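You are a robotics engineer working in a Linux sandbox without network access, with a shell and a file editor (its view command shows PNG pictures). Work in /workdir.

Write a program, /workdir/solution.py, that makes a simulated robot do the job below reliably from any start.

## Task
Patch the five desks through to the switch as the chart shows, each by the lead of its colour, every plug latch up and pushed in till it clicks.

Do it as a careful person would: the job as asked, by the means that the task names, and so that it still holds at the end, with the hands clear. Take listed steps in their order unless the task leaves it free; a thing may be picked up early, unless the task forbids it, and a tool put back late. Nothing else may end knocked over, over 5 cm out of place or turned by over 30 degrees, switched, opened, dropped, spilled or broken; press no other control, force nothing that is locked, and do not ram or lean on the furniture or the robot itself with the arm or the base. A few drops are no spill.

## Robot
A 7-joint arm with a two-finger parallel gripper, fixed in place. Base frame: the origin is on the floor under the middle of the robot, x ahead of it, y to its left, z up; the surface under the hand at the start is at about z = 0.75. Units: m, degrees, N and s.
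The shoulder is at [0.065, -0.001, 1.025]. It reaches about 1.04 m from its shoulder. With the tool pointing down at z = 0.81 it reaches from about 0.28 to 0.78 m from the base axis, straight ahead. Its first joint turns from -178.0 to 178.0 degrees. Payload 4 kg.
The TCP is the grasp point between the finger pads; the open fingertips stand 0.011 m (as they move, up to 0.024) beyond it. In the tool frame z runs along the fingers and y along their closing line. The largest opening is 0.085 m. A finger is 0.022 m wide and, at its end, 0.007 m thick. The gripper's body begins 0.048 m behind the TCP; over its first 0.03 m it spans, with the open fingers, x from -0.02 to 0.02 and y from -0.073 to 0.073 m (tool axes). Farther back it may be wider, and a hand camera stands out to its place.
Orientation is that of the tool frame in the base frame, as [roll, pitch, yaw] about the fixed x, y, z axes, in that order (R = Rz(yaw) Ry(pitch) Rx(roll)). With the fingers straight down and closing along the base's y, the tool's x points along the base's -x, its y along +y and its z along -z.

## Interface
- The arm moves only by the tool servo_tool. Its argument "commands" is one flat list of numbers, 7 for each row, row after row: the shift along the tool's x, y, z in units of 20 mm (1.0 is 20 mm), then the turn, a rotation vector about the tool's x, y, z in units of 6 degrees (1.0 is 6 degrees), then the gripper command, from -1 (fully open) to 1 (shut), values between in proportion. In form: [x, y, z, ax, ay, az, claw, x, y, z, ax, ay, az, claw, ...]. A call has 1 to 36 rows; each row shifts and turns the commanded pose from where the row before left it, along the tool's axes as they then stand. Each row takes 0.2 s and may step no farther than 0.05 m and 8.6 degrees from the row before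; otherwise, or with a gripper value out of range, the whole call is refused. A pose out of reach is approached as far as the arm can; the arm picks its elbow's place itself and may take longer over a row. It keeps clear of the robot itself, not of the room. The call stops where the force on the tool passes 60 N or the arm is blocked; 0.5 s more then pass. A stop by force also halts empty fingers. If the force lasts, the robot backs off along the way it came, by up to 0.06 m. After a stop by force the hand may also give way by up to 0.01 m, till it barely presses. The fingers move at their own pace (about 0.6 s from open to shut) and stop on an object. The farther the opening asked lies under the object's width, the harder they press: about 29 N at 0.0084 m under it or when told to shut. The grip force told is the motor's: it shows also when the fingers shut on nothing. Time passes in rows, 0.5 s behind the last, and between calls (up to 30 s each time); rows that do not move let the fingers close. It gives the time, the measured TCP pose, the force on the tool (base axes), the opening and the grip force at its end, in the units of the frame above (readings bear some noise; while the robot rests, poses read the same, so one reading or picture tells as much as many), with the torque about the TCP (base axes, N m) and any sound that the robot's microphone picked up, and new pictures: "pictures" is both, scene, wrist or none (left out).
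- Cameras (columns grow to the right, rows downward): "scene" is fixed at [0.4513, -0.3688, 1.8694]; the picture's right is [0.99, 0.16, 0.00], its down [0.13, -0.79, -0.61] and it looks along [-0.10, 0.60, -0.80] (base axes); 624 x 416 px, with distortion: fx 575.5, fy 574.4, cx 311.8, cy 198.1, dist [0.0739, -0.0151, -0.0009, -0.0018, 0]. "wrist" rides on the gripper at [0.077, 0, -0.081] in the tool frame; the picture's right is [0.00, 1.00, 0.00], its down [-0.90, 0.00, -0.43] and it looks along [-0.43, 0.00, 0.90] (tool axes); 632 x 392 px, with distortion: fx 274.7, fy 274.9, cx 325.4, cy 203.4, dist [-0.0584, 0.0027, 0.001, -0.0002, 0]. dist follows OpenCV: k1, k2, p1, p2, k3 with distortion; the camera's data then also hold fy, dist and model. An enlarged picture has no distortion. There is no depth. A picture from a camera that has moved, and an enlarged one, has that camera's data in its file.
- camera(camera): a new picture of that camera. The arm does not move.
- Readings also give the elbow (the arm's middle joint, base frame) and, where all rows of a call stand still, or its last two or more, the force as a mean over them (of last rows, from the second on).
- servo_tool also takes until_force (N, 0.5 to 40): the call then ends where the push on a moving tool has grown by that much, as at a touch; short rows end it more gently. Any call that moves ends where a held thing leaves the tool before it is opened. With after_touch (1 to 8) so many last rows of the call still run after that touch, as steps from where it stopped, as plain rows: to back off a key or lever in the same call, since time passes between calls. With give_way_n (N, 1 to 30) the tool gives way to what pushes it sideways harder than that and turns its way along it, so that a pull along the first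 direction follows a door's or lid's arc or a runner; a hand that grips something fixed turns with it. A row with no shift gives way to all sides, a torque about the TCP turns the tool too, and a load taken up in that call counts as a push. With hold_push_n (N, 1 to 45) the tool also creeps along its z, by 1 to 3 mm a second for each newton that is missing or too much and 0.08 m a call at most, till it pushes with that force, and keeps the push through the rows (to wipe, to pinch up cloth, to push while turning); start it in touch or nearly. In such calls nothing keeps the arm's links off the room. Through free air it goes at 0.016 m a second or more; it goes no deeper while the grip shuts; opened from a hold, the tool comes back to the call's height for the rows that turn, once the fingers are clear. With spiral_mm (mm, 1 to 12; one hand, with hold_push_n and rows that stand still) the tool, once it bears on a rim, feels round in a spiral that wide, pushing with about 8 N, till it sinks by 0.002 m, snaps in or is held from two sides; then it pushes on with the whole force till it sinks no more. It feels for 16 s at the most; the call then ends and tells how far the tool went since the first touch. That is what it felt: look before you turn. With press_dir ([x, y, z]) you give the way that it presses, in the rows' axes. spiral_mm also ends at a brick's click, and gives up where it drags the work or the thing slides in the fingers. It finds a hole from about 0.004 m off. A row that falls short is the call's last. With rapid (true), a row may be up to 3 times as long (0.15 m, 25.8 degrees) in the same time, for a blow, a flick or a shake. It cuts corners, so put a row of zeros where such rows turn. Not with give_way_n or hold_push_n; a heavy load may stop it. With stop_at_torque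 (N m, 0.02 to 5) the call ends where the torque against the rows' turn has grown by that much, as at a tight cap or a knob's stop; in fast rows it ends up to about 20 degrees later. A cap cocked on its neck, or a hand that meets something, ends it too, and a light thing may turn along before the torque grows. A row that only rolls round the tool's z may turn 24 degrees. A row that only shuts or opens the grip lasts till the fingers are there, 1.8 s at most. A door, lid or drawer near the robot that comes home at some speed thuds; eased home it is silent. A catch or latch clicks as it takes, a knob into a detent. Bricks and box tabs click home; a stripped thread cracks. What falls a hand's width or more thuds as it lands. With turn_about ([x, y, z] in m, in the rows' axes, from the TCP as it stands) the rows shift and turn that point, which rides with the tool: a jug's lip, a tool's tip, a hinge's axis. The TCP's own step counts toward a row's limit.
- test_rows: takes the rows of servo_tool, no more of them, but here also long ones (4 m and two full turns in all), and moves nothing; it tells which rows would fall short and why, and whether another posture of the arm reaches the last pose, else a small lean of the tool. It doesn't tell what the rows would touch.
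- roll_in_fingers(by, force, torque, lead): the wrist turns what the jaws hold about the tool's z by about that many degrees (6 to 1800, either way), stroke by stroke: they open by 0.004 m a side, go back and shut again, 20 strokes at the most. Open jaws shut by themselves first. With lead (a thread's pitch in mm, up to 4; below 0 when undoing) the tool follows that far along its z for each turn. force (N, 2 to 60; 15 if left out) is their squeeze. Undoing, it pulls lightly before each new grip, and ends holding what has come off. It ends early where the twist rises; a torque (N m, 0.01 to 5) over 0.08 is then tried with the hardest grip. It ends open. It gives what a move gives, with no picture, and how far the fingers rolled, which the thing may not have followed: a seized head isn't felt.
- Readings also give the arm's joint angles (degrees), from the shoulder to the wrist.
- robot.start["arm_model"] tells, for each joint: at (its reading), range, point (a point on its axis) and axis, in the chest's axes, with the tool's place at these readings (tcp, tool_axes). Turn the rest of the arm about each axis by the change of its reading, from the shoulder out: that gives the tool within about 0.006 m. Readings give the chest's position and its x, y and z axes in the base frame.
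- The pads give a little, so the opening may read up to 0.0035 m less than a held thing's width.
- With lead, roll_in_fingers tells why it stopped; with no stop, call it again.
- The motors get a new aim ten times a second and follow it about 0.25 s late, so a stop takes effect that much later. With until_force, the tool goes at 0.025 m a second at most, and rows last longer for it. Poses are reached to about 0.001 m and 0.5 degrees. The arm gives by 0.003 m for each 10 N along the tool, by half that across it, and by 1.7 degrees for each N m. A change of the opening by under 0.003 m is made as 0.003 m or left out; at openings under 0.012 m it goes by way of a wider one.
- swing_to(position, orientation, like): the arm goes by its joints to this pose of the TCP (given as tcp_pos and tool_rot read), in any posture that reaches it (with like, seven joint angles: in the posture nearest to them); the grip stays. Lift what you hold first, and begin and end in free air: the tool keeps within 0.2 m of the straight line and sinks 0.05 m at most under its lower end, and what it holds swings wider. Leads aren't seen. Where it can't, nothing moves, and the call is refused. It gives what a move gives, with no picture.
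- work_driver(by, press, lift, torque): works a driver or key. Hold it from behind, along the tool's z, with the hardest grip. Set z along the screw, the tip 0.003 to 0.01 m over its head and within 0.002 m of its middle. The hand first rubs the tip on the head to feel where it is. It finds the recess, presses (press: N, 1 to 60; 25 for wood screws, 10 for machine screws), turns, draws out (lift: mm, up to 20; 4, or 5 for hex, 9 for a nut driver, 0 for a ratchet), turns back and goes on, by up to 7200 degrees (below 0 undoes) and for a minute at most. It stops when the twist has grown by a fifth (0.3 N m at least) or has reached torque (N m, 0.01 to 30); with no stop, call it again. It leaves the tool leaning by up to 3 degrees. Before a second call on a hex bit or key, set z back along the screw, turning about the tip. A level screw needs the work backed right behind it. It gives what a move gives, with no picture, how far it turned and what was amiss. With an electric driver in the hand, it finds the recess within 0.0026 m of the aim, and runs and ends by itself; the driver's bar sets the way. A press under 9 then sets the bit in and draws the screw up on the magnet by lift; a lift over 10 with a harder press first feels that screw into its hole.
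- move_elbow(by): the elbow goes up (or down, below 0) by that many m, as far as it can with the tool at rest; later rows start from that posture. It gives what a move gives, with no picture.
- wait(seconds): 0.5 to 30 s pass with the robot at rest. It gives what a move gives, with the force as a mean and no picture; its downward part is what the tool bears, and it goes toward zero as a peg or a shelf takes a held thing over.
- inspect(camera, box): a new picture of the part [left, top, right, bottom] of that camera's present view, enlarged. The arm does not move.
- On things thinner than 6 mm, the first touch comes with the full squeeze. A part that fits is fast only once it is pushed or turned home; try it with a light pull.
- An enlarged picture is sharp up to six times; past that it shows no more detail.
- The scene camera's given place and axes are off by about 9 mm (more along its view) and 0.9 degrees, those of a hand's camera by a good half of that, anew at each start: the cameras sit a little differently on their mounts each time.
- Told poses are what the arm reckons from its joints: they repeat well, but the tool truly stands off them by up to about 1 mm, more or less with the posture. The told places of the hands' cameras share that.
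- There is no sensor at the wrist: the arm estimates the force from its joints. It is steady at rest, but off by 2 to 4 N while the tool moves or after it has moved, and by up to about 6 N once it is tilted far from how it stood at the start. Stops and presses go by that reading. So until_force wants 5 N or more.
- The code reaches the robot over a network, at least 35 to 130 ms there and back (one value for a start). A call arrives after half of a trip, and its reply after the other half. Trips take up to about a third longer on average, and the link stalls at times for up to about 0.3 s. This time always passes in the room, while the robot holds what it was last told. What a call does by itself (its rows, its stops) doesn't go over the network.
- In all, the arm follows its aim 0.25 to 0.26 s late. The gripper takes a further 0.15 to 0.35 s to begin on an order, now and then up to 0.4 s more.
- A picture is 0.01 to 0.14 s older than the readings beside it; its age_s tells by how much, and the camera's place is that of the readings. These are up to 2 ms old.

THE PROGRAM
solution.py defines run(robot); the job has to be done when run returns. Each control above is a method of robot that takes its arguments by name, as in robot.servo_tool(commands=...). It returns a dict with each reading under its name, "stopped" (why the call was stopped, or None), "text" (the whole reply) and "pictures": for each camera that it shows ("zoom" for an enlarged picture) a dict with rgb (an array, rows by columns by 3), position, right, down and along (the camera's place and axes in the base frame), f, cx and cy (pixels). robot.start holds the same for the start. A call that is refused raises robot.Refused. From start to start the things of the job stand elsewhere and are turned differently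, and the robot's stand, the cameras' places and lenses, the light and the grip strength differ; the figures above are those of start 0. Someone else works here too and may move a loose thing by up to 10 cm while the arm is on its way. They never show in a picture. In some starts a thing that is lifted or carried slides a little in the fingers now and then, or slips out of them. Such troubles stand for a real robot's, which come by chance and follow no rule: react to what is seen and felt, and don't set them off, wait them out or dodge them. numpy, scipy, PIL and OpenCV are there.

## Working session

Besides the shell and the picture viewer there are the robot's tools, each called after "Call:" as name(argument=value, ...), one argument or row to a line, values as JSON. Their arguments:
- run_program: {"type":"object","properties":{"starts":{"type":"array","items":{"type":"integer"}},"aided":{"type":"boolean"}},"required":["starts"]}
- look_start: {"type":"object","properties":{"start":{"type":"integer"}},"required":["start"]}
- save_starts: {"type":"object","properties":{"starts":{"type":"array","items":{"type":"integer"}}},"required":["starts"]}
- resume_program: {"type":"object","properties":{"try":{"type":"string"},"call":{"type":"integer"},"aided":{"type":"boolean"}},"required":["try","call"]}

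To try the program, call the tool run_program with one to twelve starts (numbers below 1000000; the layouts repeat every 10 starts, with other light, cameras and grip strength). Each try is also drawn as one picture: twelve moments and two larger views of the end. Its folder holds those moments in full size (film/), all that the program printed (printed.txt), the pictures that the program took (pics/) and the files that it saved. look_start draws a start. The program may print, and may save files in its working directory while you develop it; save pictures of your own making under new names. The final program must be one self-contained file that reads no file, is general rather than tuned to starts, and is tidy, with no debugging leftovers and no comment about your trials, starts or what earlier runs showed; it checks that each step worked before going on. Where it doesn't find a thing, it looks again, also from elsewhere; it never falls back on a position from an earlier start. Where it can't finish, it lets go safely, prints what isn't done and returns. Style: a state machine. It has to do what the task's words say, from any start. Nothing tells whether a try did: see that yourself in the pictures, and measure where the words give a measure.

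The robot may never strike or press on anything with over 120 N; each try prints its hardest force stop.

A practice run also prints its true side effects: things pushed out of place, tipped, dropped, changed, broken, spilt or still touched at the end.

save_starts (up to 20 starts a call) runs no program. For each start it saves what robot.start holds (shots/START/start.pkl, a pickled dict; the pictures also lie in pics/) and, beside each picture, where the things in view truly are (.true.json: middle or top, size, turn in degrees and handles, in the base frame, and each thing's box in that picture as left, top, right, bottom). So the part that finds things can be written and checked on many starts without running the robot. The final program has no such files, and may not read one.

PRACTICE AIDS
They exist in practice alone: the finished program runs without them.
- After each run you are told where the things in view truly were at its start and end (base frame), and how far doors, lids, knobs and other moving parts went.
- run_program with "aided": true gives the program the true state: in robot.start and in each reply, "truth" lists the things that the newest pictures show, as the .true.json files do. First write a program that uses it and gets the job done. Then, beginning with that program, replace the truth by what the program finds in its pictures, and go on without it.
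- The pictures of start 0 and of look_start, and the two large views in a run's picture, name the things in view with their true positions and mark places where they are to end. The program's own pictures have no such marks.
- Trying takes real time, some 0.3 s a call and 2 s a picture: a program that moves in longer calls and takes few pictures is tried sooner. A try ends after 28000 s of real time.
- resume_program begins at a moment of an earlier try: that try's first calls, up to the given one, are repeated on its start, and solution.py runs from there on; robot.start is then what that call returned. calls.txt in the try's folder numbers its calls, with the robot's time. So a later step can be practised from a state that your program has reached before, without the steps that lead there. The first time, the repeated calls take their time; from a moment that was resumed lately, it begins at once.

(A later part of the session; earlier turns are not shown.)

```bash
cd /workdir && cat src/h_job.py
```

```text
class State(Enum):
    SURVEY = auto()
    CALIBRATE = auto()
    READ = auto()
    CHOOSE = auto()
    INSPECT = auto()
    GRIP = auto()
    CARRY = auto()
    ALIGN = auto()
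    ENTER = auto()
    PUSH = auto()
    RELEASE = auto()
    TOW = auto()
    REGRIP = auto()
    SET_DOWN = auto()
    CHECK = auto()
    RETIRE = auto()
    DONE = auto()


@dataclass(eq=False)
class Socket:
    """A jack that the chart wants filled."""
    lead: int
    box: Box
    index: int
    name: str
    filled: bool = False
    clicked: bool = False
    pushes: int = 0

    def seat(self, depth=SEATED):
        return Plug(self.lead, self.box.port(self.index, back=depth - NOSE[0]), self.box.axes)

    def vacate(self):
        self.filled, self.clicked, self.pushes = False, False, 0


HOVER, STANDOFF, OPEN = 100 * MM, 19 * MM, 22 * MM
MAX_SURVEYS, MAX_ROUNDS, MAX_PUSHES = 3, 32, 3


class Job:
    def __init__(self, robot):
        self.robot = robot
        self.arm = Arm(robot)
        self.eye = Eye(robot, self.arm)
        self.boxes, self.views, self.sockets = [], [], []
        self.surveys, self.rounds = 0, 0
        self.rank, self.snags = {}, []

    def run(self):
        state = State.SURVEY
        while state is not State.DONE:
            state = self.step(state)

    def step(self, state):
        return getattr(self, state.name.lower())()

    @property
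    def table(self):
        return self.boxes[0].foot[2]

    @property
    def heading(self):
        return self.boxes[0].heading

    def spot(self, ahead, left=0.0, up=0.0):
        """A point, from the table's top between the fronts of the two boxes."""
        return (self.boxes[0].foot + self.boxes[1].foot) / 2 + self.boxes[0].axes @ [ahead, left, up]

    def above(self, point, height=HOVER):
        return np.append(point[:2], self.table + height)

    def seated(self):
        return [socket.seat() for socket in self.sockets if socket.filled]

    def survey(self):
        """Sweeps the table for the two boxes; each further sweep looks from elsewhere."""
        self.surveys += 1
        if self.surveys > MAX_SURVEYS:
            return State.RETIRE
        self.arm.open_to(OPEN)
        if self.arm.joints[5] > 0:
            self.arm.flip_wrist()
        self.boxes, self.views = [], []
        start = bearing(self.arm.pos - SHOULDER)
        reach, lean, distance = ((0.6, 15, 0.38), (0.7, 25, 0.42), (0.5, 5, 0.4))[self.surveys - 1]
        for azimuth in sorted(range(-35 - 10 * self.surveys, 96 + 10 * self.surveys, 30), key=lambda a: abs(a - start)):
            self.eye.face(SHOULDER * [1, 1, 0] + level_axes(azimuth) @ [reach, 0, TABLE_Z + BOX_HEIGHT], azimuth, lean, distance)
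            for box in find_boxes(self.eye.shoot()):
                if all(np.linalg.norm(box.foot - other.foot) > 0.1 for other in self.boxes):
                    self.boxes.append(box)
            if len(self.boxes) == 2:
                self.boxes.sort(key=lambda box: -bearing(box.foot))
                return State.CALIBRATE
        return State.SURVEY

    def calibrate(self):
        for k, turn, lean, distance, slant in [(0, 0, 25, 0.27, 15), (0, 80, 0, 0.28, 12), (0, -65, 5, 0.30, 12),
                                               (1, -90, 0, 0.28, 12), (1, 0, 30, 0.27, 15), (1, 60, 5, 0.30, 12)]:
            box = self.boxes[k]
            self.eye.face(box.foot + UP * 45 * MM, box.heading + turn + 5 * (self.surveys - 1), lean, distance, slant)
            view = self.eye.shoot(box.marks(), 20)
            self.views.append((view, bright_quads(view)))
            self.eye.mount, self.boxes, counts, miss = calibrate(self.views, self.boxes, self.eye.mount)
        self.say("calibrated", counts, miss)
        return State.READ if min(counts) >= 2 * PORTS and miss < 0.6 else State.SURVEY

    def read(self):
        """Reads the labels and the chart, from one place after another, till they agree."""
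        views = [view for view, _ in self.views]
        self.arm.travel(self.spot(-0.165, 0, 0.35), self.heading)
        white = table_colour(self.eye.shoot(), self.boxes)
        ahead, left, _ = self.boxes[0].axes.T
        for side, lean, distance in ((0, 50, 0.42), (0.06, 40, 0.38), (-0.06, 45, 0.4), (0, 35, 0.48)):
            for box in self.boxes:
                box.names = read_labels(views, box)
            middle = self.spot(0.17, side, 0.14)
            self.eye.face(middle, self.heading, lean, distance)
            rows = read_chart(self.eye.shoot(rectangle(middle, left * 0.2, ahead * 0.06 + UP * 0.12)), white, self.boxes)
            self.say("chart", [(a, round(b), c) for a, b, c in rows])
            self.sockets = self.sockets_for(rows)
            if self.sockets:
                self.palette = Palette(white, [hue for _, hue, _ in rows])
                return State.CHOOSE
            for box in self.boxes:
                self.eye.face(box.port(2.5, BOX_HEIGHT, LABEL_BACK), box.heading, lean / 3, 0.28)
                views.append(self.eye.shoot(box.marks(), 20))
        return State.SURVEY

    def sockets_for(self, rows):
        """The jacks that the chart's rows name; none unless each row joins one box to the other."""
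        names = [name for desk, _, port in rows for name in (desk, port)]
        if len(rows) != LEADS or None in names or len(set(names)) < len(names):
            return []
        for boxes in (self.boxes, self.boxes[::-1]):
            if all(box.names.count(name) == 1 for box, name in zip(boxes * LEADS, names)):
                return [Socket(lead, box, box.names.index(name), f"{colour_name(hue)} lead in {name}")
                        for lead, (desk, hue, port) in enumerate(rows) for box, name in zip(boxes, (desk, port))]
        return []

    def overview(self):
        self.arm.rise_to(self.table + 0.13)
        self.arm.travel(self.spot(-0.165, 0, 0.35), self.heading)
        if abs(self.arm.joints[2]) > 70:
            self.arm.raise_elbow()
        ahead, left, _ = self.boxes[0].axes.T
        views = [self.eye.shoot(rectangle(self.spot(-0.15, side * 0.12), left * 0.14, ahead * 0.16)) for side in (1, -1)]
        views.append(self.eye.shoot())
        return Plan(views, self.palette, self.boxes, self.seated(), self.spot(-0.15), self.boxes[0].axes, (0.24, 0.5), MM)

    def failures(self, plug):
        """How often the plug has been tried in vain where it lies now."""
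        return sum(old.lead == plug.lead and np.linalg.norm(old.pos - plug.pos) < 15 * MM for old in self.snags)

    def snag(self, state):
        self.snags.append(self.plug)
        return state

    def choose(self):
        """Lead by lead, those nearest the boxes first, as seated plugs would roof them over."""
        self.rounds += 1
        empty = [socket for socket in self.sockets if not socket.filled]
        if not empty or self.rounds > MAX_ROUNDS:
            return State.CHECK
        self.plan = self.overview()
        loose = [plug for lead in {socket.lead for socket in empty} for plug in self.plan.loose_plugs(lead)]
        if not loose:
            return State.CHOOSE
        for plug in loose:
            room = min(box.distance(plug.pos) for box in self.boxes)
            self.rank[plug.lead] = min(room, self.rank.get(plug.lead, math.inf))
        lead = min(loose, key=lambda p: (self.failures(p) // 4, -sum(q.lead == p.lead for q in self.plan.seated),
                                         self.rank[p.lead])).lead
        plugs = [plug for plug in loose if plug.lead == lead]
        sockets = sorted((socket for socket in empty if socket.lead == lead), key=lambda s: -bearing(s.box.foot))
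        # The left plug of a pair goes to the left box, so that the lead isn't crossed; the jack
        # that is nearer to the cable comes first, as that leaves the other plug where it lies.
        across = sum(plug.axes[:, 1] for plug in plugs)
        pairs = zip(sorted(plugs, key=lambda p: -p.pos @ across), sockets) if len(plugs) == 2 else product(plugs, sockets)
        self.plug, self.socket = min(pairs, key=lambda pair: (
            self.failures(pair[0]) // 4, np.linalg.norm(pair[0].cable.mean(0) - pair[1].seat().pos)))
        self.others = [plug for plug in loose if plug is not self.plug]
        if self.failures(self.plug) % 2 or not can_face(self.plug.pos, self.plug.heading):
            return State.TOW
        return State.INSPECT

    def inspect(self):
        """A close look from straight above, and the choice of a grasp."""
        plug = self.plug
        self.arm.travel(self.above(plug.at(45 * MM), HOVER + 15 * MM), plug.heading)
        view = self.eye.shoot(rectangle(plug.at(-15 * MM), plug.axes[:, 0] * 50 * MM, plug.axes[:, 1] * 50 * MM))
        near = Plan([view], self.palette, self.boxes, self.seated(), plug.pos, plug.axes, (80 * MM, 60 * MM), 0.5 * MM)
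        doubt, likeness = (10 * MM, 0.9) if plug.score else (25 * MM, 0.7)
        found = [p for p in near.search(plug.lead)
                 if np.linalg.norm(p.pos - plug.pos) < doubt and p.axes[:, 0] @ plug.axes[:, 0] > likeness]
        if not found:
            return self.snag(State.CHOOSE if plug.score else State.TOW)
        leads = self.palette.classify(view)
        self.plug = fit_plug(view, leads, found[0], np.array([3 * MM, 3 * MM, 1 * MM, 0.02, 0.03, 0.1]))
        self.plug.cable = plug.cable
        self.grasp = plan_grasp(near, self.plug, self.others)
        self.covered = is_covered(near, self.plug)
        self.say("near", self.plug, "notch", latch_notch(view, leads, self.plug), "covered", self.covered, self.grasp)
        return State.GRIP if self.grasp and self.plug.score > 0.3 else self.snag(State.TOW)

    def come_down(self, grasp):
        """Lowers the open fingers till they touch.  Returns how far that is above the table."""
        arm = self.arm
        arm.open_to(grasp.gap)
        if arm.line(self.above(grasp.landing), grasp.axes, rest=0) and arm.line(grasp.landing + UP * 40 * MM, step=20 * MM):
            arm.touch(-UP * 52 * MM, 7)
        return arm.pos[2] - grasp.pos[2]

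    def grip(self):
        arm, plug, grasp = self.arm, self.plug, self.grasp
        height = self.come_down(grasp)
        self.say("touched", height)
        if height > 6.5 * MM:
            return self.snag(State.CHOOSE)
        arm.line(grasp.pos + UP * (height + 0.8 * MM), step=6 * MM, until_force=10)
        arm.open_to(0)
        if arm.gap > 2 * BOOT[1] + 2 * MM and height < 3 * MM:
            # A cable lies beside the boot: grip above it.
            arm.open_to(grasp.gap)
            arm.line(arm.aim + UP * 4.7 * MM)
            arm.open_to(0)
        self.say("shut", arm.gap, (arm.pos - grasp.pos) @ plug.axes)
        if abs(arm.gap - 2 * BOOT[1]) > 1.2 * MM:
            arm.open_to(grasp.gap)
            return self.snag(State.CHOOSE)
        roll = abs(arm.axes[2, 1])
        local = arm.axes.T @ (self.above(plug.pos, BOOT[2] + roll * 5 * MM) - arm.pos)
        self.held = local * [1, 0, 1], tool_axes(0).T
        if self.covered or grasp.run_up:
            back = arm.aim - plug.axes[:, 0] * 45 * MM + UP * 6 * MM
            if hand_is_clear(self.plan, back, arm.aim_axes, arm.gap):
                arm.line(back, step=10 * MM, rest=0)
        return State.CARRY

    def in_hand(self):
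        return Plug(self.plug.lead, self.arm.pos + self.arm.axes @ self.held[0], self.arm.axes @ self.held[1])

    def holds_plug(self):
        return abs(self.arm.gap - 2 * BOOT[1]) < 3 * MM

    def pose_at(self, depth):
        """The tool's pose that has the held plug square to the jack, its tip that deep in it."""
        box = self.socket.box
        axes = box.axes @ self.held[1].T
        return self.jack + box.axes[:, 0] * (depth - NOSE[0]) - axes @ self.held[0], axes

    def depth(self):
        return (self.in_hand().at(NOSE[0]) - self.jack) @ self.socket.box.axes[:, 0]

    def carry(self):
        arm, box = self.arm, self.socket.box
        self.jack, self.misses = box.port(self.socket.index), 0
        pos, axes = self.pose_at(-STANDOFF)
        if (arm.rise_to(self.table + HOVER, step=0.015) and arm.travel(self.above(pos), box.heading, step=0.02, spin=6)
                and arm.line(pos, axes, step=0.015, rest=2)):
            self.say("carried", arm.force @ box.axes, arm.gap)
            return State.ALIGN
        return State.SET_DOWN

    def align(self):
        """Measures the plug in the fingers and the jack in one picture."""
        arm, box = self.arm, self.socket.box
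        guess = self.in_hand()
        frame = rectangle(self.jack, box.axes[:, 1] * 13 * MM, UP * 15 * MM)
        view = self.eye.shoot(np.vstack([guess.hull(4 * MM), frame]))
        leads = self.palette.classify(view)
        spread = np.array([0.8 * MM, 1 * MM, 2 * MM, 0.005, 0.1, 0.005])
        rough = fit_plug(view, leads, guess, 2 * spread, reach=6 * MM)
        nose = nose_tip(view, rough)
        plug = fit_plug(view, leads, guess, spread, nose=nose, start=rough)
        jack = locate_jack(view, box, self.socket.index)
        self.say("align", plug, (plug.pos - guess.pos) @ guess.axes / MM, nose is not None, jack is not None and (jack - self.jack) @ box.axes / MM, latch_notch(view, leads, plug))
        if plug.score < 0.25 or not self.holds_plug():
            return State.SET_DOWN
        pitch = Rotation.from_matrix(tool_axes(0) @ arm.axes.T @ plug.axes).as_rotvec()[1]
        self.held = arm.axes.T @ (plug.pos - arm.pos), tool_axes(0).T @ Rotation.from_rotvec([0, pitch, 0]).as_matrix()
        self.sight = arm.axes.T @ unit(plug.at(NOSE[0]) - view.pos)
        if jack is not None:
            self.jack = jack
        if abs(pitch) > 0.3 or not hand_is_clear(self.plan, *self.pose_at(SEATED - 4 * MM), arm.gap, 0):
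            return State.SET_DOWN
        return State.ENTER

    def enter(self):
        """Brings the nose into the jack's mouth."""
        arm, ahead = self.arm, self.socket.box.axes[:, 0]
        arm.heard = ""
        arm.line(*self.pose_at(-5 * MM), step=6 * MM)
        arm.touch(ahead * (SEATED + 8 * MM), 8)
        self.say("met", self.depth())
        if self.holds_plug() and self.depth() < 3 * MM:
            self.misses += 1
            if self.misses == 1 and -10 * MM < self.depth() < -1.2 * MM:
                # The picture gave the nose's line of sight; the touch tells how far along it the nose is.
                self.held = self.held[0] - self.sight * self.depth() / (arm.axes @ self.sight @ ahead), self.held[1]
                arm.line(arm.aim - ahead * 5 * MM, rest=0)
                return State.ENTER
            arm.press(ahead, 15, 10, spiral_mm=3)
            self.say("spiral", self.depth())
        if self.holds_plug() and self.depth() > 3 * MM:
            return State.PUSH
        arm.line(*self.pose_at(-STANDOFF), step=8 * MM, rest=2)
        return State.ALIGN if self.misses < 4 and self.holds_plug() else State.SET_DOWN

    def push(self):
        """Presses harder and harder till the latch clicks, then once more to the stop."""
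        arm, socket = self.arm, self.socket
        ahead = socket.box.axes[:, 0]
        for force in (17, 24, 31, 38, 45)[:2 if socket.clicked else 4 + (socket.pushes > 0)]:
            arm.press(ahead, force, 9)
            self.say("pressed", force, self.depth(), arm.force @ socket.box.axes, arm.heard)
            if "snap" in arm.heard:
                socket.clicked = True
                arm.press(ahead, force, 5)
                self.say("home", self.depth(), arm.force @ socket.box.axes)
                break
        socket.pushes += 1
        if not socket.clicked and socket.pushes >= MAX_PUSHES:
            socket.vacate()
            arm.line(*self.pose_at(-STANDOFF), step=4 * MM, until_force=25)
            return State.SET_DOWN
        return State.RELEASE

    def look_at_seat(self, socket):
        """The plug in that jack, if one of the right colour is there.  Looks up to three times."""
        seat = socket.seat()
        for side, turn in ((0, 0), (25 * MM, 15), (-25 * MM, -15)):
            self.arm.travel(self.above(seat.at(45 * MM, side), HOVER + 15 * MM), socket.box.heading + turn)
            view = self.eye.shoot(seat.hull(12 * MM))
            spread = np.array([6 * MM, 1.5 * MM, 0.3 * MM, 0.02, 0.03, 0.05])
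            plug = fit_plug(view, self.palette.classify(view), seat, spread, reach=5 * MM)
            self.say("seat", plug, (plug.pos - seat.pos) @ seat.axes / MM)
            if plug.score > 0.35:
                return plug
        return None

    def judge(self, socket):
        """Looks at the jack and notes whether it is done.  True if its plug wants another push."""
        self.socket, self.plug = socket, self.look_at_seat(socket)
        if self.plug is None:
            socket.vacate()
            return False
        short = (socket.seat().pos - self.plug.pos) @ socket.box.axes[:, 0]
        if short > 3 * MM:
            socket.clicked = False
        socket.filled = socket.clicked and (short < 1.5 * MM or socket.pushes > 1) or short < 0.8 * MM and socket.pushes > 1
        return not socket.filled

    def release(self):
        arm, socket = self.arm, self.socket
        arm.open_to(OPEN)
        arm.line(arm.aim - socket.box.axes[:, 0] * 3 * MM + UP * 5 * MM, rest=0)
        arm.line(self.above(arm.aim, HOVER + 15 * MM), tool_axes(socket.box.heading), rest=0)
        return State.REGRIP if self.judge(socket) else State.CHOOSE

    def regrip(self):
        """Takes hold of a plug that sits in its jack, but not home."""
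        arm, socket, plug = self.arm, self.socket, self.plug
        pos = plug.at(-4 * MM) + UP * (TIP - BOOT[2] + 1 * MM)
        arm.travel(self.above(pos), socket.box.heading)
        if arm.line(pos, step=10 * MM, until_force=8):
            arm.open_to(0)
        if self.holds_plug():
            self.held = arm.axes.T @ (plug.pos - arm.pos), tool_axes(0).T
            self.jack, arm.heard = socket.box.port(socket.index), ""
            return State.PUSH
        socket.pushes += 1
        if socket.pushes <= MAX_PUSHES:
            return State.RELEASE
        arm.open_to(OPEN)
        return State.CHOOSE

    def tow(self):
        """Draws a plug that the fingers can't get at into the open by its cable."""
        arm = self.arm
        tow = plan_tow(self.plan, self.plug, self.others, skip=self.failures(self.plug) // 2 * 3)
        self.say("tow", tow and (tow[0].pos, len(tow[1]), tow[1][-1]))
        if tow is None:
            return self.snag(State.CHOOSE)
        grasp, path = tow
        arm.rise_to(self.table + HOVER)
        arm.travel(self.above(grasp.pos), grasp.heading)
        height = self.come_down(grasp)
        if height < 5.5 * MM:
            arm.line(arm.aim + UP * 0.6 * MM, rest=0)
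            arm.open_to(0)
            self.say("touched", height, "shut", arm.gap)
            if 0.4 < arm.gap / CABLE_WIDTH < 1.7:
                lift = UP * 18 * MM
                arm.line(arm.aim + lift, step=10 * MM, rest=0)
                arm.follow([(pos + lift, tool_axes(heading)) for pos, heading in path], until_force=9) if abs(wrap(path[0][1] - arm.heading)) < 6 else None
                arm.touch(-1.3 * lift)
            arm.open_to(grasp.gap)
        return self.snag(State.CHOOSE)

    def set_down(self):
        """Lays the held plug on a free bit of table."""
        arm = self.arm
        if arm.gap > 3 * MM:
            image = np.where(self.plan.leads == self.plug.lead, 0, clutter(self.plan, self.others))
            here = self.above(arm.aim, BOOT[2])
            places = [here + shift for shift in patch(range(-140, 1, 14), range(-98, 99, 14)) @ self.boxes[0].axes.T]
            pos, heading = min(product(places, arm.heading + np.array([0, -30, 30])),
                               key=lambda p: crowding(self.plan, image, *p) + np.linalg.norm(p[0] - here) / 0.12)
            arm.rise_to(self.table + HOVER - 20 * MM)
            arm.travel(self.above(pos, HOVER - 20 * MM), heading, step=0.02, spin=6)
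            arm.touch(-UP * (HOVER - 10 * MM - TIP))
        arm.open_to(OPEN)
        return State.CHOOSE

    def check(self):
        """A last look at every plug, as later work may have loosened one."""
        self.arm.rise_to(self.table + HOVER)
        for socket in sorted(self.sockets, key=lambda s: bearing(s.seat().pos)):
            if socket.filled and self.judge(socket) and self.rounds <= MAX_ROUNDS:
                return State.REGRIP
        done = all(socket.filled for socket in self.sockets)
        return State.RETIRE if done or self.rounds > MAX_ROUNDS else State.CHOOSE

    def retire(self):
        if self.sockets:
            self.arm.rise_to(self.table + 0.13)
            self.arm.travel(self.spot(-0.165, 0, 0.35), self.heading)
        else:
            print("Not done: the boxes or the chart could not be made out.")
        for socket in self.sockets:
            if not socket.filled:
                print("Not done:", socket.name)
        return State.DONE

    def say(self, *what):
        pass


def run(robot):
    Job(robot).run()
```

```bash
cd /workdir && cat src/f_plug.py src/g_grasp.py
```

```text
BARE, HIDDEN = -1, -2
LINK = 4 * MM


class Palette:
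    """Tells the leads apart by the hues that the chart gives them."""

    def __init__(self, white, hues):
        self.white, self.hues = white, np.array(hues)

    def classify(self, view):
        """For each pixel the lead that it shows, or BARE."""
        hue, saturation, chroma = colour_of(cv2.GaussianBlur(view.rgb, (0, 0), 0.7), self.white)
        off = np.abs(wrap(hue[..., None] - self.hues))
        lead = off.argmin(2)
        # Green is the palest lead, and shadows tend to blue.
        least = np.where(np.abs(self.hues - 140) < 40, 0.2, 0.3)[lead]
        vivid = (off.min(2) < 30) & (saturation > least) & (chroma > 0.07)
        leads = np.full(lead.shape, BARE, np.int16)
        for k in range(len(self.hues)):
            own = np.where(vivid & (lead == k), chroma, 0)
            leads[own > 0.48 * cv2.dilate(own, np.ones((7, 7)))] = k
        return leads


def paint_hull(image, pixels, value):
    hull = cv2.convexHull(np.clip(pixels, -5000, 5000).round().astype(np.int32))
    cv2.fillConvexPoly(image, hull, value)


def block(middle, axes, low, high):
    """The eight corners of a cuboid that is given in local coordinates."""
    return middle + np.array([[x, y, z] for x in (low[0], high[0]) for y in (low[1], high[1])
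                              for z in (low[2], high[2])]) @ axes.T


def patch(xs, ys):
    """A level grid of points, given in millimetres."""
    return np.array([[x, y, 0] for x in xs for y in ys]) * MM


@dataclass(eq=False)
class Plug:
    lead: int
    pos: np.ndarray
    axes: np.ndarray
    score: float = 0.0
    cable: np.ndarray = None

    @property
    def heading(self):
        return bearing(self.axes[:, 0])

    def at(self, x, y=0.0, z=0.0):
        return self.pos + self.axes @ [x, y, z]

    def hull(self, margin=0.0):
        return block(self.pos, self.axes, np.array([TAIL, -BOOT[1], -BOOT[2]]) - margin,
                     np.array([NOSE[0], BOOT[1], BOOT[2]]) + margin)


class Plan:
    """The table from above: which lead lies where."""

    def __init__(self, views, palette, boxes, seated, middle, axes, reach, cell):
        self.boxes, self.seated, self.table = boxes, seated, boxes[0].foot[2]
        self.middle, self.axes, self.cell = np.append(middle[:2], self.table + 7 * MM), axes, cell
        xs, ys = (np.arange(-r, r, cell) for r in reach)
        self.corner = np.array([xs[0], ys[0]])
        points = grid(self.middle, axes[:, 0], xs, axes[:, 1], ys)
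        self.leads = np.full(points.shape[:2], HIDDEN, np.int16)
        for view in views:
            leads = palette.classify(view)
            for solid in [box.corners() for box in boxes] + [plug.hull(1.5 * MM) for plug in seated]:
                paint_hull(leads, view.project(solid), HIDDEN)
            pixels = view.project(points).astype(np.float32)
            seen = cv2.remap(leads, pixels[..., 0], pixels[..., 1], cv2.INTER_NEAREST, borderValue=HIDDEN)
            self.leads = np.where(self.leads == HIDDEN, seen, self.leads)
        behind = (points - boxes[0].foot) @ boxes[0].axes[:, 0] > BOX_DEPTH
        self.leads[behind] = HIDDEN

    def cells(self, points):
        return ((np.asarray(points) - self.middle) @ self.axes[:, :2] - self.corner) / self.cell

    def lookup(self, points, image=None):
        image = self.leads if image is None else image
        column, row = np.moveaxis(np.round(self.cells(points)).astype(int), -1, 0)
        return image[np.clip(row, 0, image.shape[0] - 1), np.clip(column, 0, image.shape[1] - 1)]

    def search(self, lead):
        """The plugs of one lead: a coloured boot, its tail behind, and no colour beside or ahead."""
        own = cv2.GaussianBlur(np.float32(self.leads == lead), (0, 0), 0.9 * MM / self.cell)
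        maybe = own + 0.5 * cv2.GaussianBlur(np.float32((self.leads != lead) & (self.leads >= 0)), (0, 0), 0.9 * MM / self.cell)
        size, stride = round(11 * MM / self.cell), round(1.5 * MM / self.cell)
        likely = (cv2.blur(maybe, (size, size)) > 0.62) & (cv2.blur(own, (2 * size, 2 * size)) > 0.2)
        spots = (np.argwhere(likely[::stride, ::stride])[:, ::-1] * stride * self.cell + self.corner) @ self.axes[:, :2].T + self.middle
        if not len(spots):
            return []
        parts = [(patch(range(-10, 11, 4), (-5.5, -2, 2, 5.5)), maybe, 1.0),
                 (patch(range(-30, -13, 3), (-1, 1)), maybe, 0.4),
                 (patch((15.5, 19, 23, 27), (-4, 0, 4)), own, -0.5),
                 (patch((-9, -3, 3, 9), (-10, 10)), own, -0.5),
                 (patch((-19, -23), (-6.5, 6.5)), own, -0.3)]
        headings = np.arange(0, 360, 5)
        scores = np.array([sum(weight * self.lookup(spots[:, None] + points @ level_axes(heading).T, image).mean(1)
                               for points, image, weight in parts) for heading in headings]) / 1.4
        plugs = []
        while scores.max() > 0.58:
            turn, spot = np.unravel_index(scores.argmax(), scores.shape)
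            plugs.append(Plug(lead, spots[spot] - UP * MM, level_axes(headings[turn]), scores.max()))
            local = (spots - spots[spot]) @ plugs[-1].axes
            scores[:, (np.abs(local[:, 0]) < 24 * MM) & (np.abs(local[:, 1]) < 10 * MM)] = 0
        return plugs

    def trace(self, lead, start, heading=None):
        """The course of a cable from a point on it, followed under others, as far as it shows."""
        blur = 1.5 * MM / self.cell
        own, filled = (cv2.GaussianBlur(np.float32(mask), (0, 0), blur) for mask in (self.leads == lead, self.leads != BARE))
        gain = 1.3 * np.clip(2 * own - 0.6, 0, 1) + 1.1 * filled - 1.3
        start, turns = np.append(start[:2], self.middle[2]), np.radians([-26, -14, -6, 0, 6, 14, 26])
        if heading is None:
            paths, angles = np.tile(start, (18, 1, 1)), np.radians(np.arange(0, 360, 20))
        else:
            paths = (start + np.outer(np.arange(-3, 4) * MM, level_axes(heading)[:, 1]))[:, None]
            angles = np.full(len(paths), math.radians(heading))
        scores, best_score, best = np.zeros(len(paths)), 0, paths[3]
        for n in range(round(1.08 * CABLE_LENGTH / LINK)):
            parent = np.repeat(np.arange(len(paths)), len(turns))
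            turn = np.tile(turns, len(paths))
            angles = angles[parent] + turn
            ends = paths[parent, -1] + LINK * np.column_stack([np.cos(angles), np.sin(angles), 0 * angles])
            scores = scores[parent] + self.lookup(ends, gain) - 3 * turn ** 2
            order = np.argsort(-scores)
            kinds = np.column_stack([ends[order, :2] / (2 * MM), angles[order] / 0.2]).round()
            keep = order[np.sort(np.unique(kinds, axis=0, return_index=True)[1])[:120]]
            paths = np.concatenate([paths[parent[keep]], ends[keep, None]], 1)
            angles, scores = angles[keep], scores[keep]
            if scores[0] > best_score:
                best_score, best = scores[0], paths[0]
            if n > 12:
                column, row = self.cells(paths[0, -12]).round().astype(int)
                spent = gain[max(row - 3, 0):max(row + 4, 0), max(column - 3, 0):max(column + 4, 0)]
                spent[:] = np.minimum(spent, -0.2)
        return best

    def loose_plugs(self, lead):
        """The free ends of a lead, each with the course of its cable.  An end that doesn't look
        like a plug, as under other cables, has the score zero."""
        def end_of(course):
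            way = unit(course[-6] - course[-11])
            near = [p for p in plugs if np.linalg.norm(p.pos[:2] - course[-2, :2]) < 25 * MM and p.axes[:, 0] @ way > 0.5
                    and np.linalg.norm(course[-20:] - p.at(TAIL), axis=1).min() < 6 * MM]
            plug = near[0] if near else Plug(lead, np.append(course[-3, :2], self.table + BOOT[2]), level_axes(bearing(way)))
            tail = np.linalg.norm(course[-20:] - plug.at(TAIL), axis=1)[::-1].argmin()
            return Plug(lead, plug.pos, plug.axes, plug.score, course[::-1][tail:])

        plugs = self.search(lead)
        seated = [plug for plug in self.seated if plug.lead == lead]
        starts = [(plug.at(TAIL), plug.heading + 180) for plug in seated or plugs[:3]]
        parts, count = ndimage.label(self.leads == lead)
        if count:
            windows = ndimage.find_objects(parts)
            longest = max(range(count), key=lambda k: sum(side.stop - side.start for side in windows[k]))
            cells = np.argwhere(parts == longest + 1)[:, ::-1]
            starts.append((self.middle + self.axes[:, :2] @ (self.corner + cells[len(cells) // 2] * self.cell), None))
        course = []
        for start, heading in starts:
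            found = self.trace(lead, start, heading)
            if len(found) > 12 and not (seated and heading is not None):
                found = np.vstack([found[:-8:-1], self.trace(lead, found[-8], bearing(found[-11] - found[-7]))])
            course = max(course, found, key=len)
            if len(course) * LINK > 0.85 * CABLE_LENGTH:
                break
        ends = [end_of(course), end_of(course[::-1])] if len(course) > 24 else []
        if seated and ends:
            ends = [max(ends, key=lambda end: np.linalg.norm(end.pos - seated[0].pos))]
        for plug in plugs:
            doubtful = [end for end in ends if end.score == 0]
            if plug.score > 0.85 and all(np.linalg.norm(plug.pos - end.pos) > 10 * MM for end in ends):
                if doubtful:
                    ends.remove(doubtful[0])
                plug.cable = self.trace(lead, plug.at(TAIL), plug.heading + 180)
                ends.append(plug)
        return ends[:2 - len(seated)]


def boot_shapes():
    """Points on the skin of the boot, of its tail and of the first bit of cable: three convex parts."""
    radius = 1.5 * MM
    ball = np.array([unit(np.array(v) - 1.0) for v in np.ndindex(3, 3, 3) if v != (1, 1, 1)]) * radius
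    boot = (block(np.zeros(3), np.eye(3), radius - BOOT, BOOT - radius)[:, None] + ball).reshape(-1, 3)
    turn = np.linspace(0, 2 * np.pi, 16, endpoint=False)

    def ring(x, r):
        return np.column_stack([np.full(16, x), r * np.cos(turn), r * np.sin(turn)])

    return [boot, np.vstack([ring(-BOOT[0], 4.8 * MM), ring(TAIL, 3.2 * MM)]),
            np.vstack([ring(TAIL, 2.3 * MM), ring(TAIL - 12 * MM, 2.3 * MM)])]


BOOT_SHAPES = boot_shapes()


def outside(pixels, shape):
    """How far the pixels lie outside the convex hull of the shape; below zero inside."""
    hull = shape[cv2.convexHull(shape.astype(np.float32), returnPoints=False)[:, 0]]
    edge = np.roll(hull, -1, 0) - hull
    normal = edge[:, ::-1] * [1, -1] / np.linalg.norm(edge, axis=1, keepdims=True)
    return (pixels @ normal.T - (hull * normal).sum(1)).max(1)


def fit_plug(view, leads, guess, spread, reach=2.5 * MM, nose=None, start=None):
    """Fits the plug's outline to that of its colour in the picture.  `spread` is how far the guess
    may be off (three shifts, three turns, in its own axes); `nose` may give the pixel of the middle
    of its tip's upper edge.  The score is the share of the boot's outline that the picture bears out."""
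    def posed(x):
        return Plug(guess.lead, guess.at(*x[:3]), guess.axes @ Rotation.from_rotvec(x[3:6]).as_matrix())

    def distances(x, pixels):
        plug = posed(x)
        return np.min([outside(pixels, view.project(plug.pos + s @ plug.axes.T)) for s in BOOT_SHAPES], 0) * pixel + x[6]

    def residuals(x, pixels, limit):
        misses = np.tanh(distances(x, pixels) / limit) * limit / (0.2 * MM) * math.sqrt(pixel / (8 * MM))
        parts = [misses, x[:6] / spread, [x[6] / (0.3 * MM)]]
        if nose is not None:
            parts.append((view.project(posed(x).at(NOSE[0], 0, NOSE[2])) - nose) * pixel / (0.07 * MM))
        return np.concatenate(parts)

    own = np.uint8(leads == guess.lead)
    outlines, _ = cv2.findContours(cv2.morphologyEx(own, cv2.MORPH_CLOSE, np.ones((3, 3))), cv2.RETR_LIST, cv2.CHAIN_APPROX_NONE)
    if not outlines:
        return Plug(guess.lead, guess.pos, guess.axes)
    rim = np.concatenate(outlines)[:, 0]
    foreign = cv2.dilate(np.uint8((leads >= 0) & (leads != guess.lead)), np.ones((5, 5)))
    rim = rim[(foreign[rim[:, 1], rim[:, 0]] == 0) & (rim > 0).all(1) & (rim < np.array(own.shape[::-1]) - 1).all(1)].astype(float)
    pixel = (guess.pos - view.pos) @ view.axes[:, 2] / view.f
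    x = np.zeros(7)
    if start is not None:
        x[:6] = *((start.pos - guess.pos) @ guess.axes), *Rotation.from_matrix(guess.axes.T @ start.axes).as_rotvec()
    for limit in (reach, reach / 2, 0.6 * MM):
        near = rim[np.abs(distances(x, rim)) < 1.5 * limit]
        x = least_squares(residuals, x, args=(near, limit), x_scale=[MM, MM, MM, 0.05, 0.05, 0.05, MM], max_nfev=12).x
    plug = posed(x)
    outline = cv2.convexHull(view.project(plug.pos + BOOT_SHAPES[0] @ plug.axes.T).astype(np.float32))
    on_boot = np.abs(outside(rim, outline[:, 0].astype(float)) * pixel + x[6]) < 0.5 * MM
    plug.score = on_boot.sum() / cv2.arcLength(outline, True)
    return plug


def latch_notch(view, leads, plug):
    """How deep the grey latch reaches into the boot's colour, seen from above."""
    xs, ys = np.arange(6, 16, 0.1) * MM, np.array([-4.5, -4, -3.5, -1, 0, 1, 3.5, 4, 4.5]) * MM
    own = view.sample(grid(plug.at(0, 0, BOOT[2]), plug.axes[:, 0], xs, plug.axes[:, 1], ys), np.float32(leads == plug.lead))
    front = np.array([xs[np.nonzero(row > 0.5)[0][-1]] if row.max() > 0.5 else xs[0] for row in own])
    left, middle, right = np.median(front.reshape(3, 3), 1)
    return min(left, right) - middle


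def nose_tip(view, plug):
    """The middle of the tip's upper edge in the picture, where it stands out against a dark box."""
    grey = view.rgb.mean(2)
    top, (ahead, left, _) = plug.at(0, 0, NOSE[2]), plug.axes.T
    steps, inside = np.arange(-3.5, 3.5, 0.05) * MM, np.arange(-4.5, 4.6, 0.5) * MM
    profile = view.sample(grid(top, ahead, NOSE[0] + steps, left, inside), grey).mean(0)
    if profile[:20].mean() < 1.4 * profile.min():
        return None
    tip = NOSE[0] + edge_between(ndimage.gaussian_filter1d(profile, 2), steps)
    steps, inside = np.arange(-1.2, 1.2, 0.03) * MM, tip - np.arange(1, 4, 0.25) * MM
    corners = []
    for side in (left, -left):
        profile = view.sample(grid(top, side, NOSE[1] + steps, ahead, inside), grey).mean(0)
        corners.append(top + ahead * tip + side * (NOSE[1] + edge_between(ndimage.gaussian_filter1d(profile, 2), steps)))
    return view.project(np.mean(corners, 0))


def locate_jack(view, box, index):
    """The middle of the jack's opening in this picture, or None if it isn't there to be seen."""
    def pattern(y, z):
        frame = (np.abs(y) < FRAME_SIZE[0] / 2) & (np.abs(z + JACK_HEIGHT - FRAME_HEIGHT) < FRAME_SIZE[1] / 2)
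        opening = (np.abs(y) < 6.55 * MM) & (np.abs(z) < 4.55 * MM)
        notch = (np.abs(y) < 2.85 * MM) & (np.abs(z - 6.6 * MM) < 1.3 * MM)
        return cv2.GaussianBlur(np.float32(frame & ~opening & ~notch), (0, 0), 1.5)

    cell, play = 0.1 * MM, 40
    ys, zs = np.arange(-75 - play, 76 + play) * cell, np.arange(-20 - play, 119 + play) * cell
    seen = view.sample(grid(box.port(index), box.axes[:, 1], ys, UP, zs), np.log(view.rgb.mean(2) + 8))
    likeness = cv2.matchTemplate(seen, pattern(*np.meshgrid(ys[play:-play], zs[play:-play])), cv2.TM_CCOEFF_NORMED)
    _, best, _, (column, row) = cv2.minMaxLoc(likeness)
    return box.port(index) + (box.axes[:, 1] * (column - play) + UP * (row - play)) * cell if best > 0.6 else None


@dataclass
class Grasp:
    """The tool's pose with the open fingertips on the table.  They come down `run_up` behind it
    and slide forward, which sweeps other cables off the plug."""
    pos: np.ndarray
    axes: np.ndarray
    heading: float
    gap: float
    run_up: float = 0.0

    @property
    def landing(self):
        return self.pos - level_axes(self.heading)[:, 0] * self.run_up


def grasp_at(plan, point, heading, gap, roll=0.0, run_up=0.0):
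    axes = Rotation.from_rotvec(level_axes(heading)[:, 0] * math.radians(roll)).as_matrix() @ tool_axes(heading)
    tips = np.append(point[:2], plan.table + (gap / 2 + 7 * MM) * abs(axes[2, 1]))
    return Grasp(tips - axes[:, 2] * TIP, axes, heading, gap, run_up)


def hand_is_clear(plan, pos, axes, gap, margin=2 * MM):
    """Whether the hand can come straight down to this pose past the boxes and the seated plugs."""
    heights = np.arange(0, 80, 3) * MM
    out, half = gap / 2 + np.interp(heights, *HAND.T), np.where(heights < 37 * MM, 11 * MM, 14 * MM)
    points = pos + np.vstack([np.column_stack([x * half, y * out, TIP - heights])
                              for x in (-1, 0, 1) for y in (-1, -0.5, 0, 0.5, 1)]) @ axes.T
    low = points[points[:, 2] < plan.table + BOX_HEIGHT + margin]
    if any((box.distance(low) < margin).any() for box in plan.boxes):
        return False
    for plug in plan.seated:
        x, y, z = ((low - plug.pos) @ plug.axes).T
        if ((x > TAIL - 8 * MM) & (np.abs(y) < BOOT[1] + margin) & (z < BOOT[2] + margin)).any():
            return False
    return True


def can_face(point, heading):
    """Whether the wrist turns that far."""
    return abs(wrap(heading - bearing(point - SHOULDER))) < 152


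def clutter(plan, plugs):
    """The plan's obstacles: 1 for a cable, 4 for a plug."""
    image = np.float32(plan.leads >= 0)
    for plug in plugs:
        paint_hull(image, plan.cells(plug.hull()), 4)
    return image


def under_fingers(plan, image, grasp, start, end):
    """The image under the fingertips while they slide from `start` to `end`, behind the grasp."""
    out = np.arange(-1, 10, 1.5) + grasp.gap / 2 / MM
    points = patch(np.arange(-start / MM - 12, 12.1 - end / MM, 2), [*out, *-out])
    return plan.lookup(grasp.pos + grasp.axes[:, 2] * TIP + points @ level_axes(grasp.heading).T, image)


def is_covered(plan, plug):
    leads = plan.lookup(plug.pos + patch(range(-20, 31), (-3, 0, 3)) @ plug.axes.T)
    return ((leads >= 0) & (leads != plug.lead)).sum() > 5


def plan_grasp(plan, plug, others):
    """The plainest way to take the plug by its boot with the camera behind it, or None."""
    if not can_face(plug.pos, plug.heading):
        return None
    image = clutter(plan, others)
    paint_hull(image, plan.cells(plug.hull(1.5 * MM)), 0)
    covered = is_covered(plan, plug)
    best_cost, best = math.inf, None
    for roll, gap, back, run_up in product((0, 8, -8, 14, -14, 20, -20), (22, 19), (2, 7, 11), range(0, 49, 6)):
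        cost = abs(roll) / 10 + (22 - gap) / 4 + back / 6 + run_up / 15 + (run_up > 0)
        if cost >= best_cost:
            continue
        grasp = grasp_at(plan, plug.at(-back * MM), plug.heading, gap * MM, roll, run_up * MM)
        landing = under_fingers(plan, image, grasp, grasp.run_up, grasp.run_up)
        if landing.mean() > 0.01:
            if covered or run_up or roll or landing.max() > 1:
                continue
            cost += 2
        if under_fingers(plan, image, grasp, grasp.run_up, 0).max() > 1:
            cost += 3
        if cost < best_cost and all(hand_is_clear(plan, pos, grasp.axes, grasp.gap) for pos in (grasp.pos, grasp.landing)):
            best_cost, best = cost, grasp
    return best


def crowding(plan, image, pos, heading):
    """How poor a place this is for a plug that is to be picked up."""
    room = min(box.distance(pos) for box in plan.boxes)
    ahead, left, _ = (pos - (plan.boxes[0].foot + plan.boxes[1].foot) / 2) @ plan.boxes[0].axes
    near = plan.lookup(pos + patch(range(-36, 37, 3), range(-27, 28, 3)) @ level_axes(heading).T, image).mean()
    wide = plan.lookup(pos + patch(range(-54, 55, 6), range(-48, 49, 6)) @ level_axes(heading).T, image).mean()
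    astray = max(0, 75 * MM - room) + max(0, ahead + 60 * MM) + 3 * max(0, -ahead - 0.27) + 3 * max(0, abs(left) - 0.36)
    return 30 * near + 15 * wide + astray / (15 * MM) + 3 * (not can_face(pos, heading - 15) or not can_face(pos, heading + 15))


def plan_tow(plan, plug, others, skip=0):
    """A grasp on the plug's cable and a path for it that trails the plug into the open: points
    and headings of the hand.  None if the cable has no free stretch."""
    image = clutter(plan, others)
    around = np.where(plan.leads == plug.lead, 0, image)
    for other in others:
        paint_hull(around, plan.cells(other.hull()), 4)
    anchors = [seated.pos for seated in plan.seated if seated.lead == plug.lead]
    face, ahead = plan.boxes[0].foot, plan.boxes[0].axes[:, 0]
    best_cost, best = math.inf, None
    for k in range(3 + skip, len(plug.cable) - 12, 2):
        if k * LINK / (60 * MM) > best_cost:
            break
        spot, heading = plug.cable[k], bearing(plug.cable[k - 2] - plug.cable[k + 2])
        grasp = grasp_at(plan, spot, heading if can_face(spot, heading) else heading + 180, 17 * MM)
        if (under_fingers(plan, image, grasp, 2 * MM, -2 * MM).mean() > 0.01 or (spot - face) @ ahead < -0.29
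                or not hand_is_clear(plan, grasp.pos, grasp.axes, grasp.gap, 4 * MM)):
            continue
        rod = plug.pos[:2] - spot[:2]
        for angle in range(-100, 101, 20):
            way, hand, trailer, path = level_axes(heading + 180 + angle)[:, 0], grasp.pos, plug.pos[:2], []
            for n in range(1, 16):
                hand = hand + way * 10 * MM
                trailer = hand[:2] + unit(trailer - hand[:2]) * np.linalg.norm(rod)
                turn = wrap(bearing(trailer - hand[:2]) - bearing(rod))
                slack = [CABLE_LENGTH - k * LINK - 60 * MM - np.linalg.norm(hand - anchor) for anchor in anchors]
                if (min(slack, default=1) < 0 or (hand - face) @ ahead < -0.29 or not can_face(hand, grasp.heading + turn)
                        or not hand_is_clear(plan, hand, tool_axes(grasp.heading + turn), CABLE_WIDTH, 4 * MM)):
                    break
                path.append((hand, grasp.heading + turn))
                cost = (k * LINK / (60 * MM) + n / 12 + abs(angle) / 150
                        + crowding(plan, around, np.append(trailer, plug.pos[2]), plug.heading + turn))
                if n >= 4 and cost < best_cost:
                    best_cost, best = cost, (grasp, list(path))
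    return best
```

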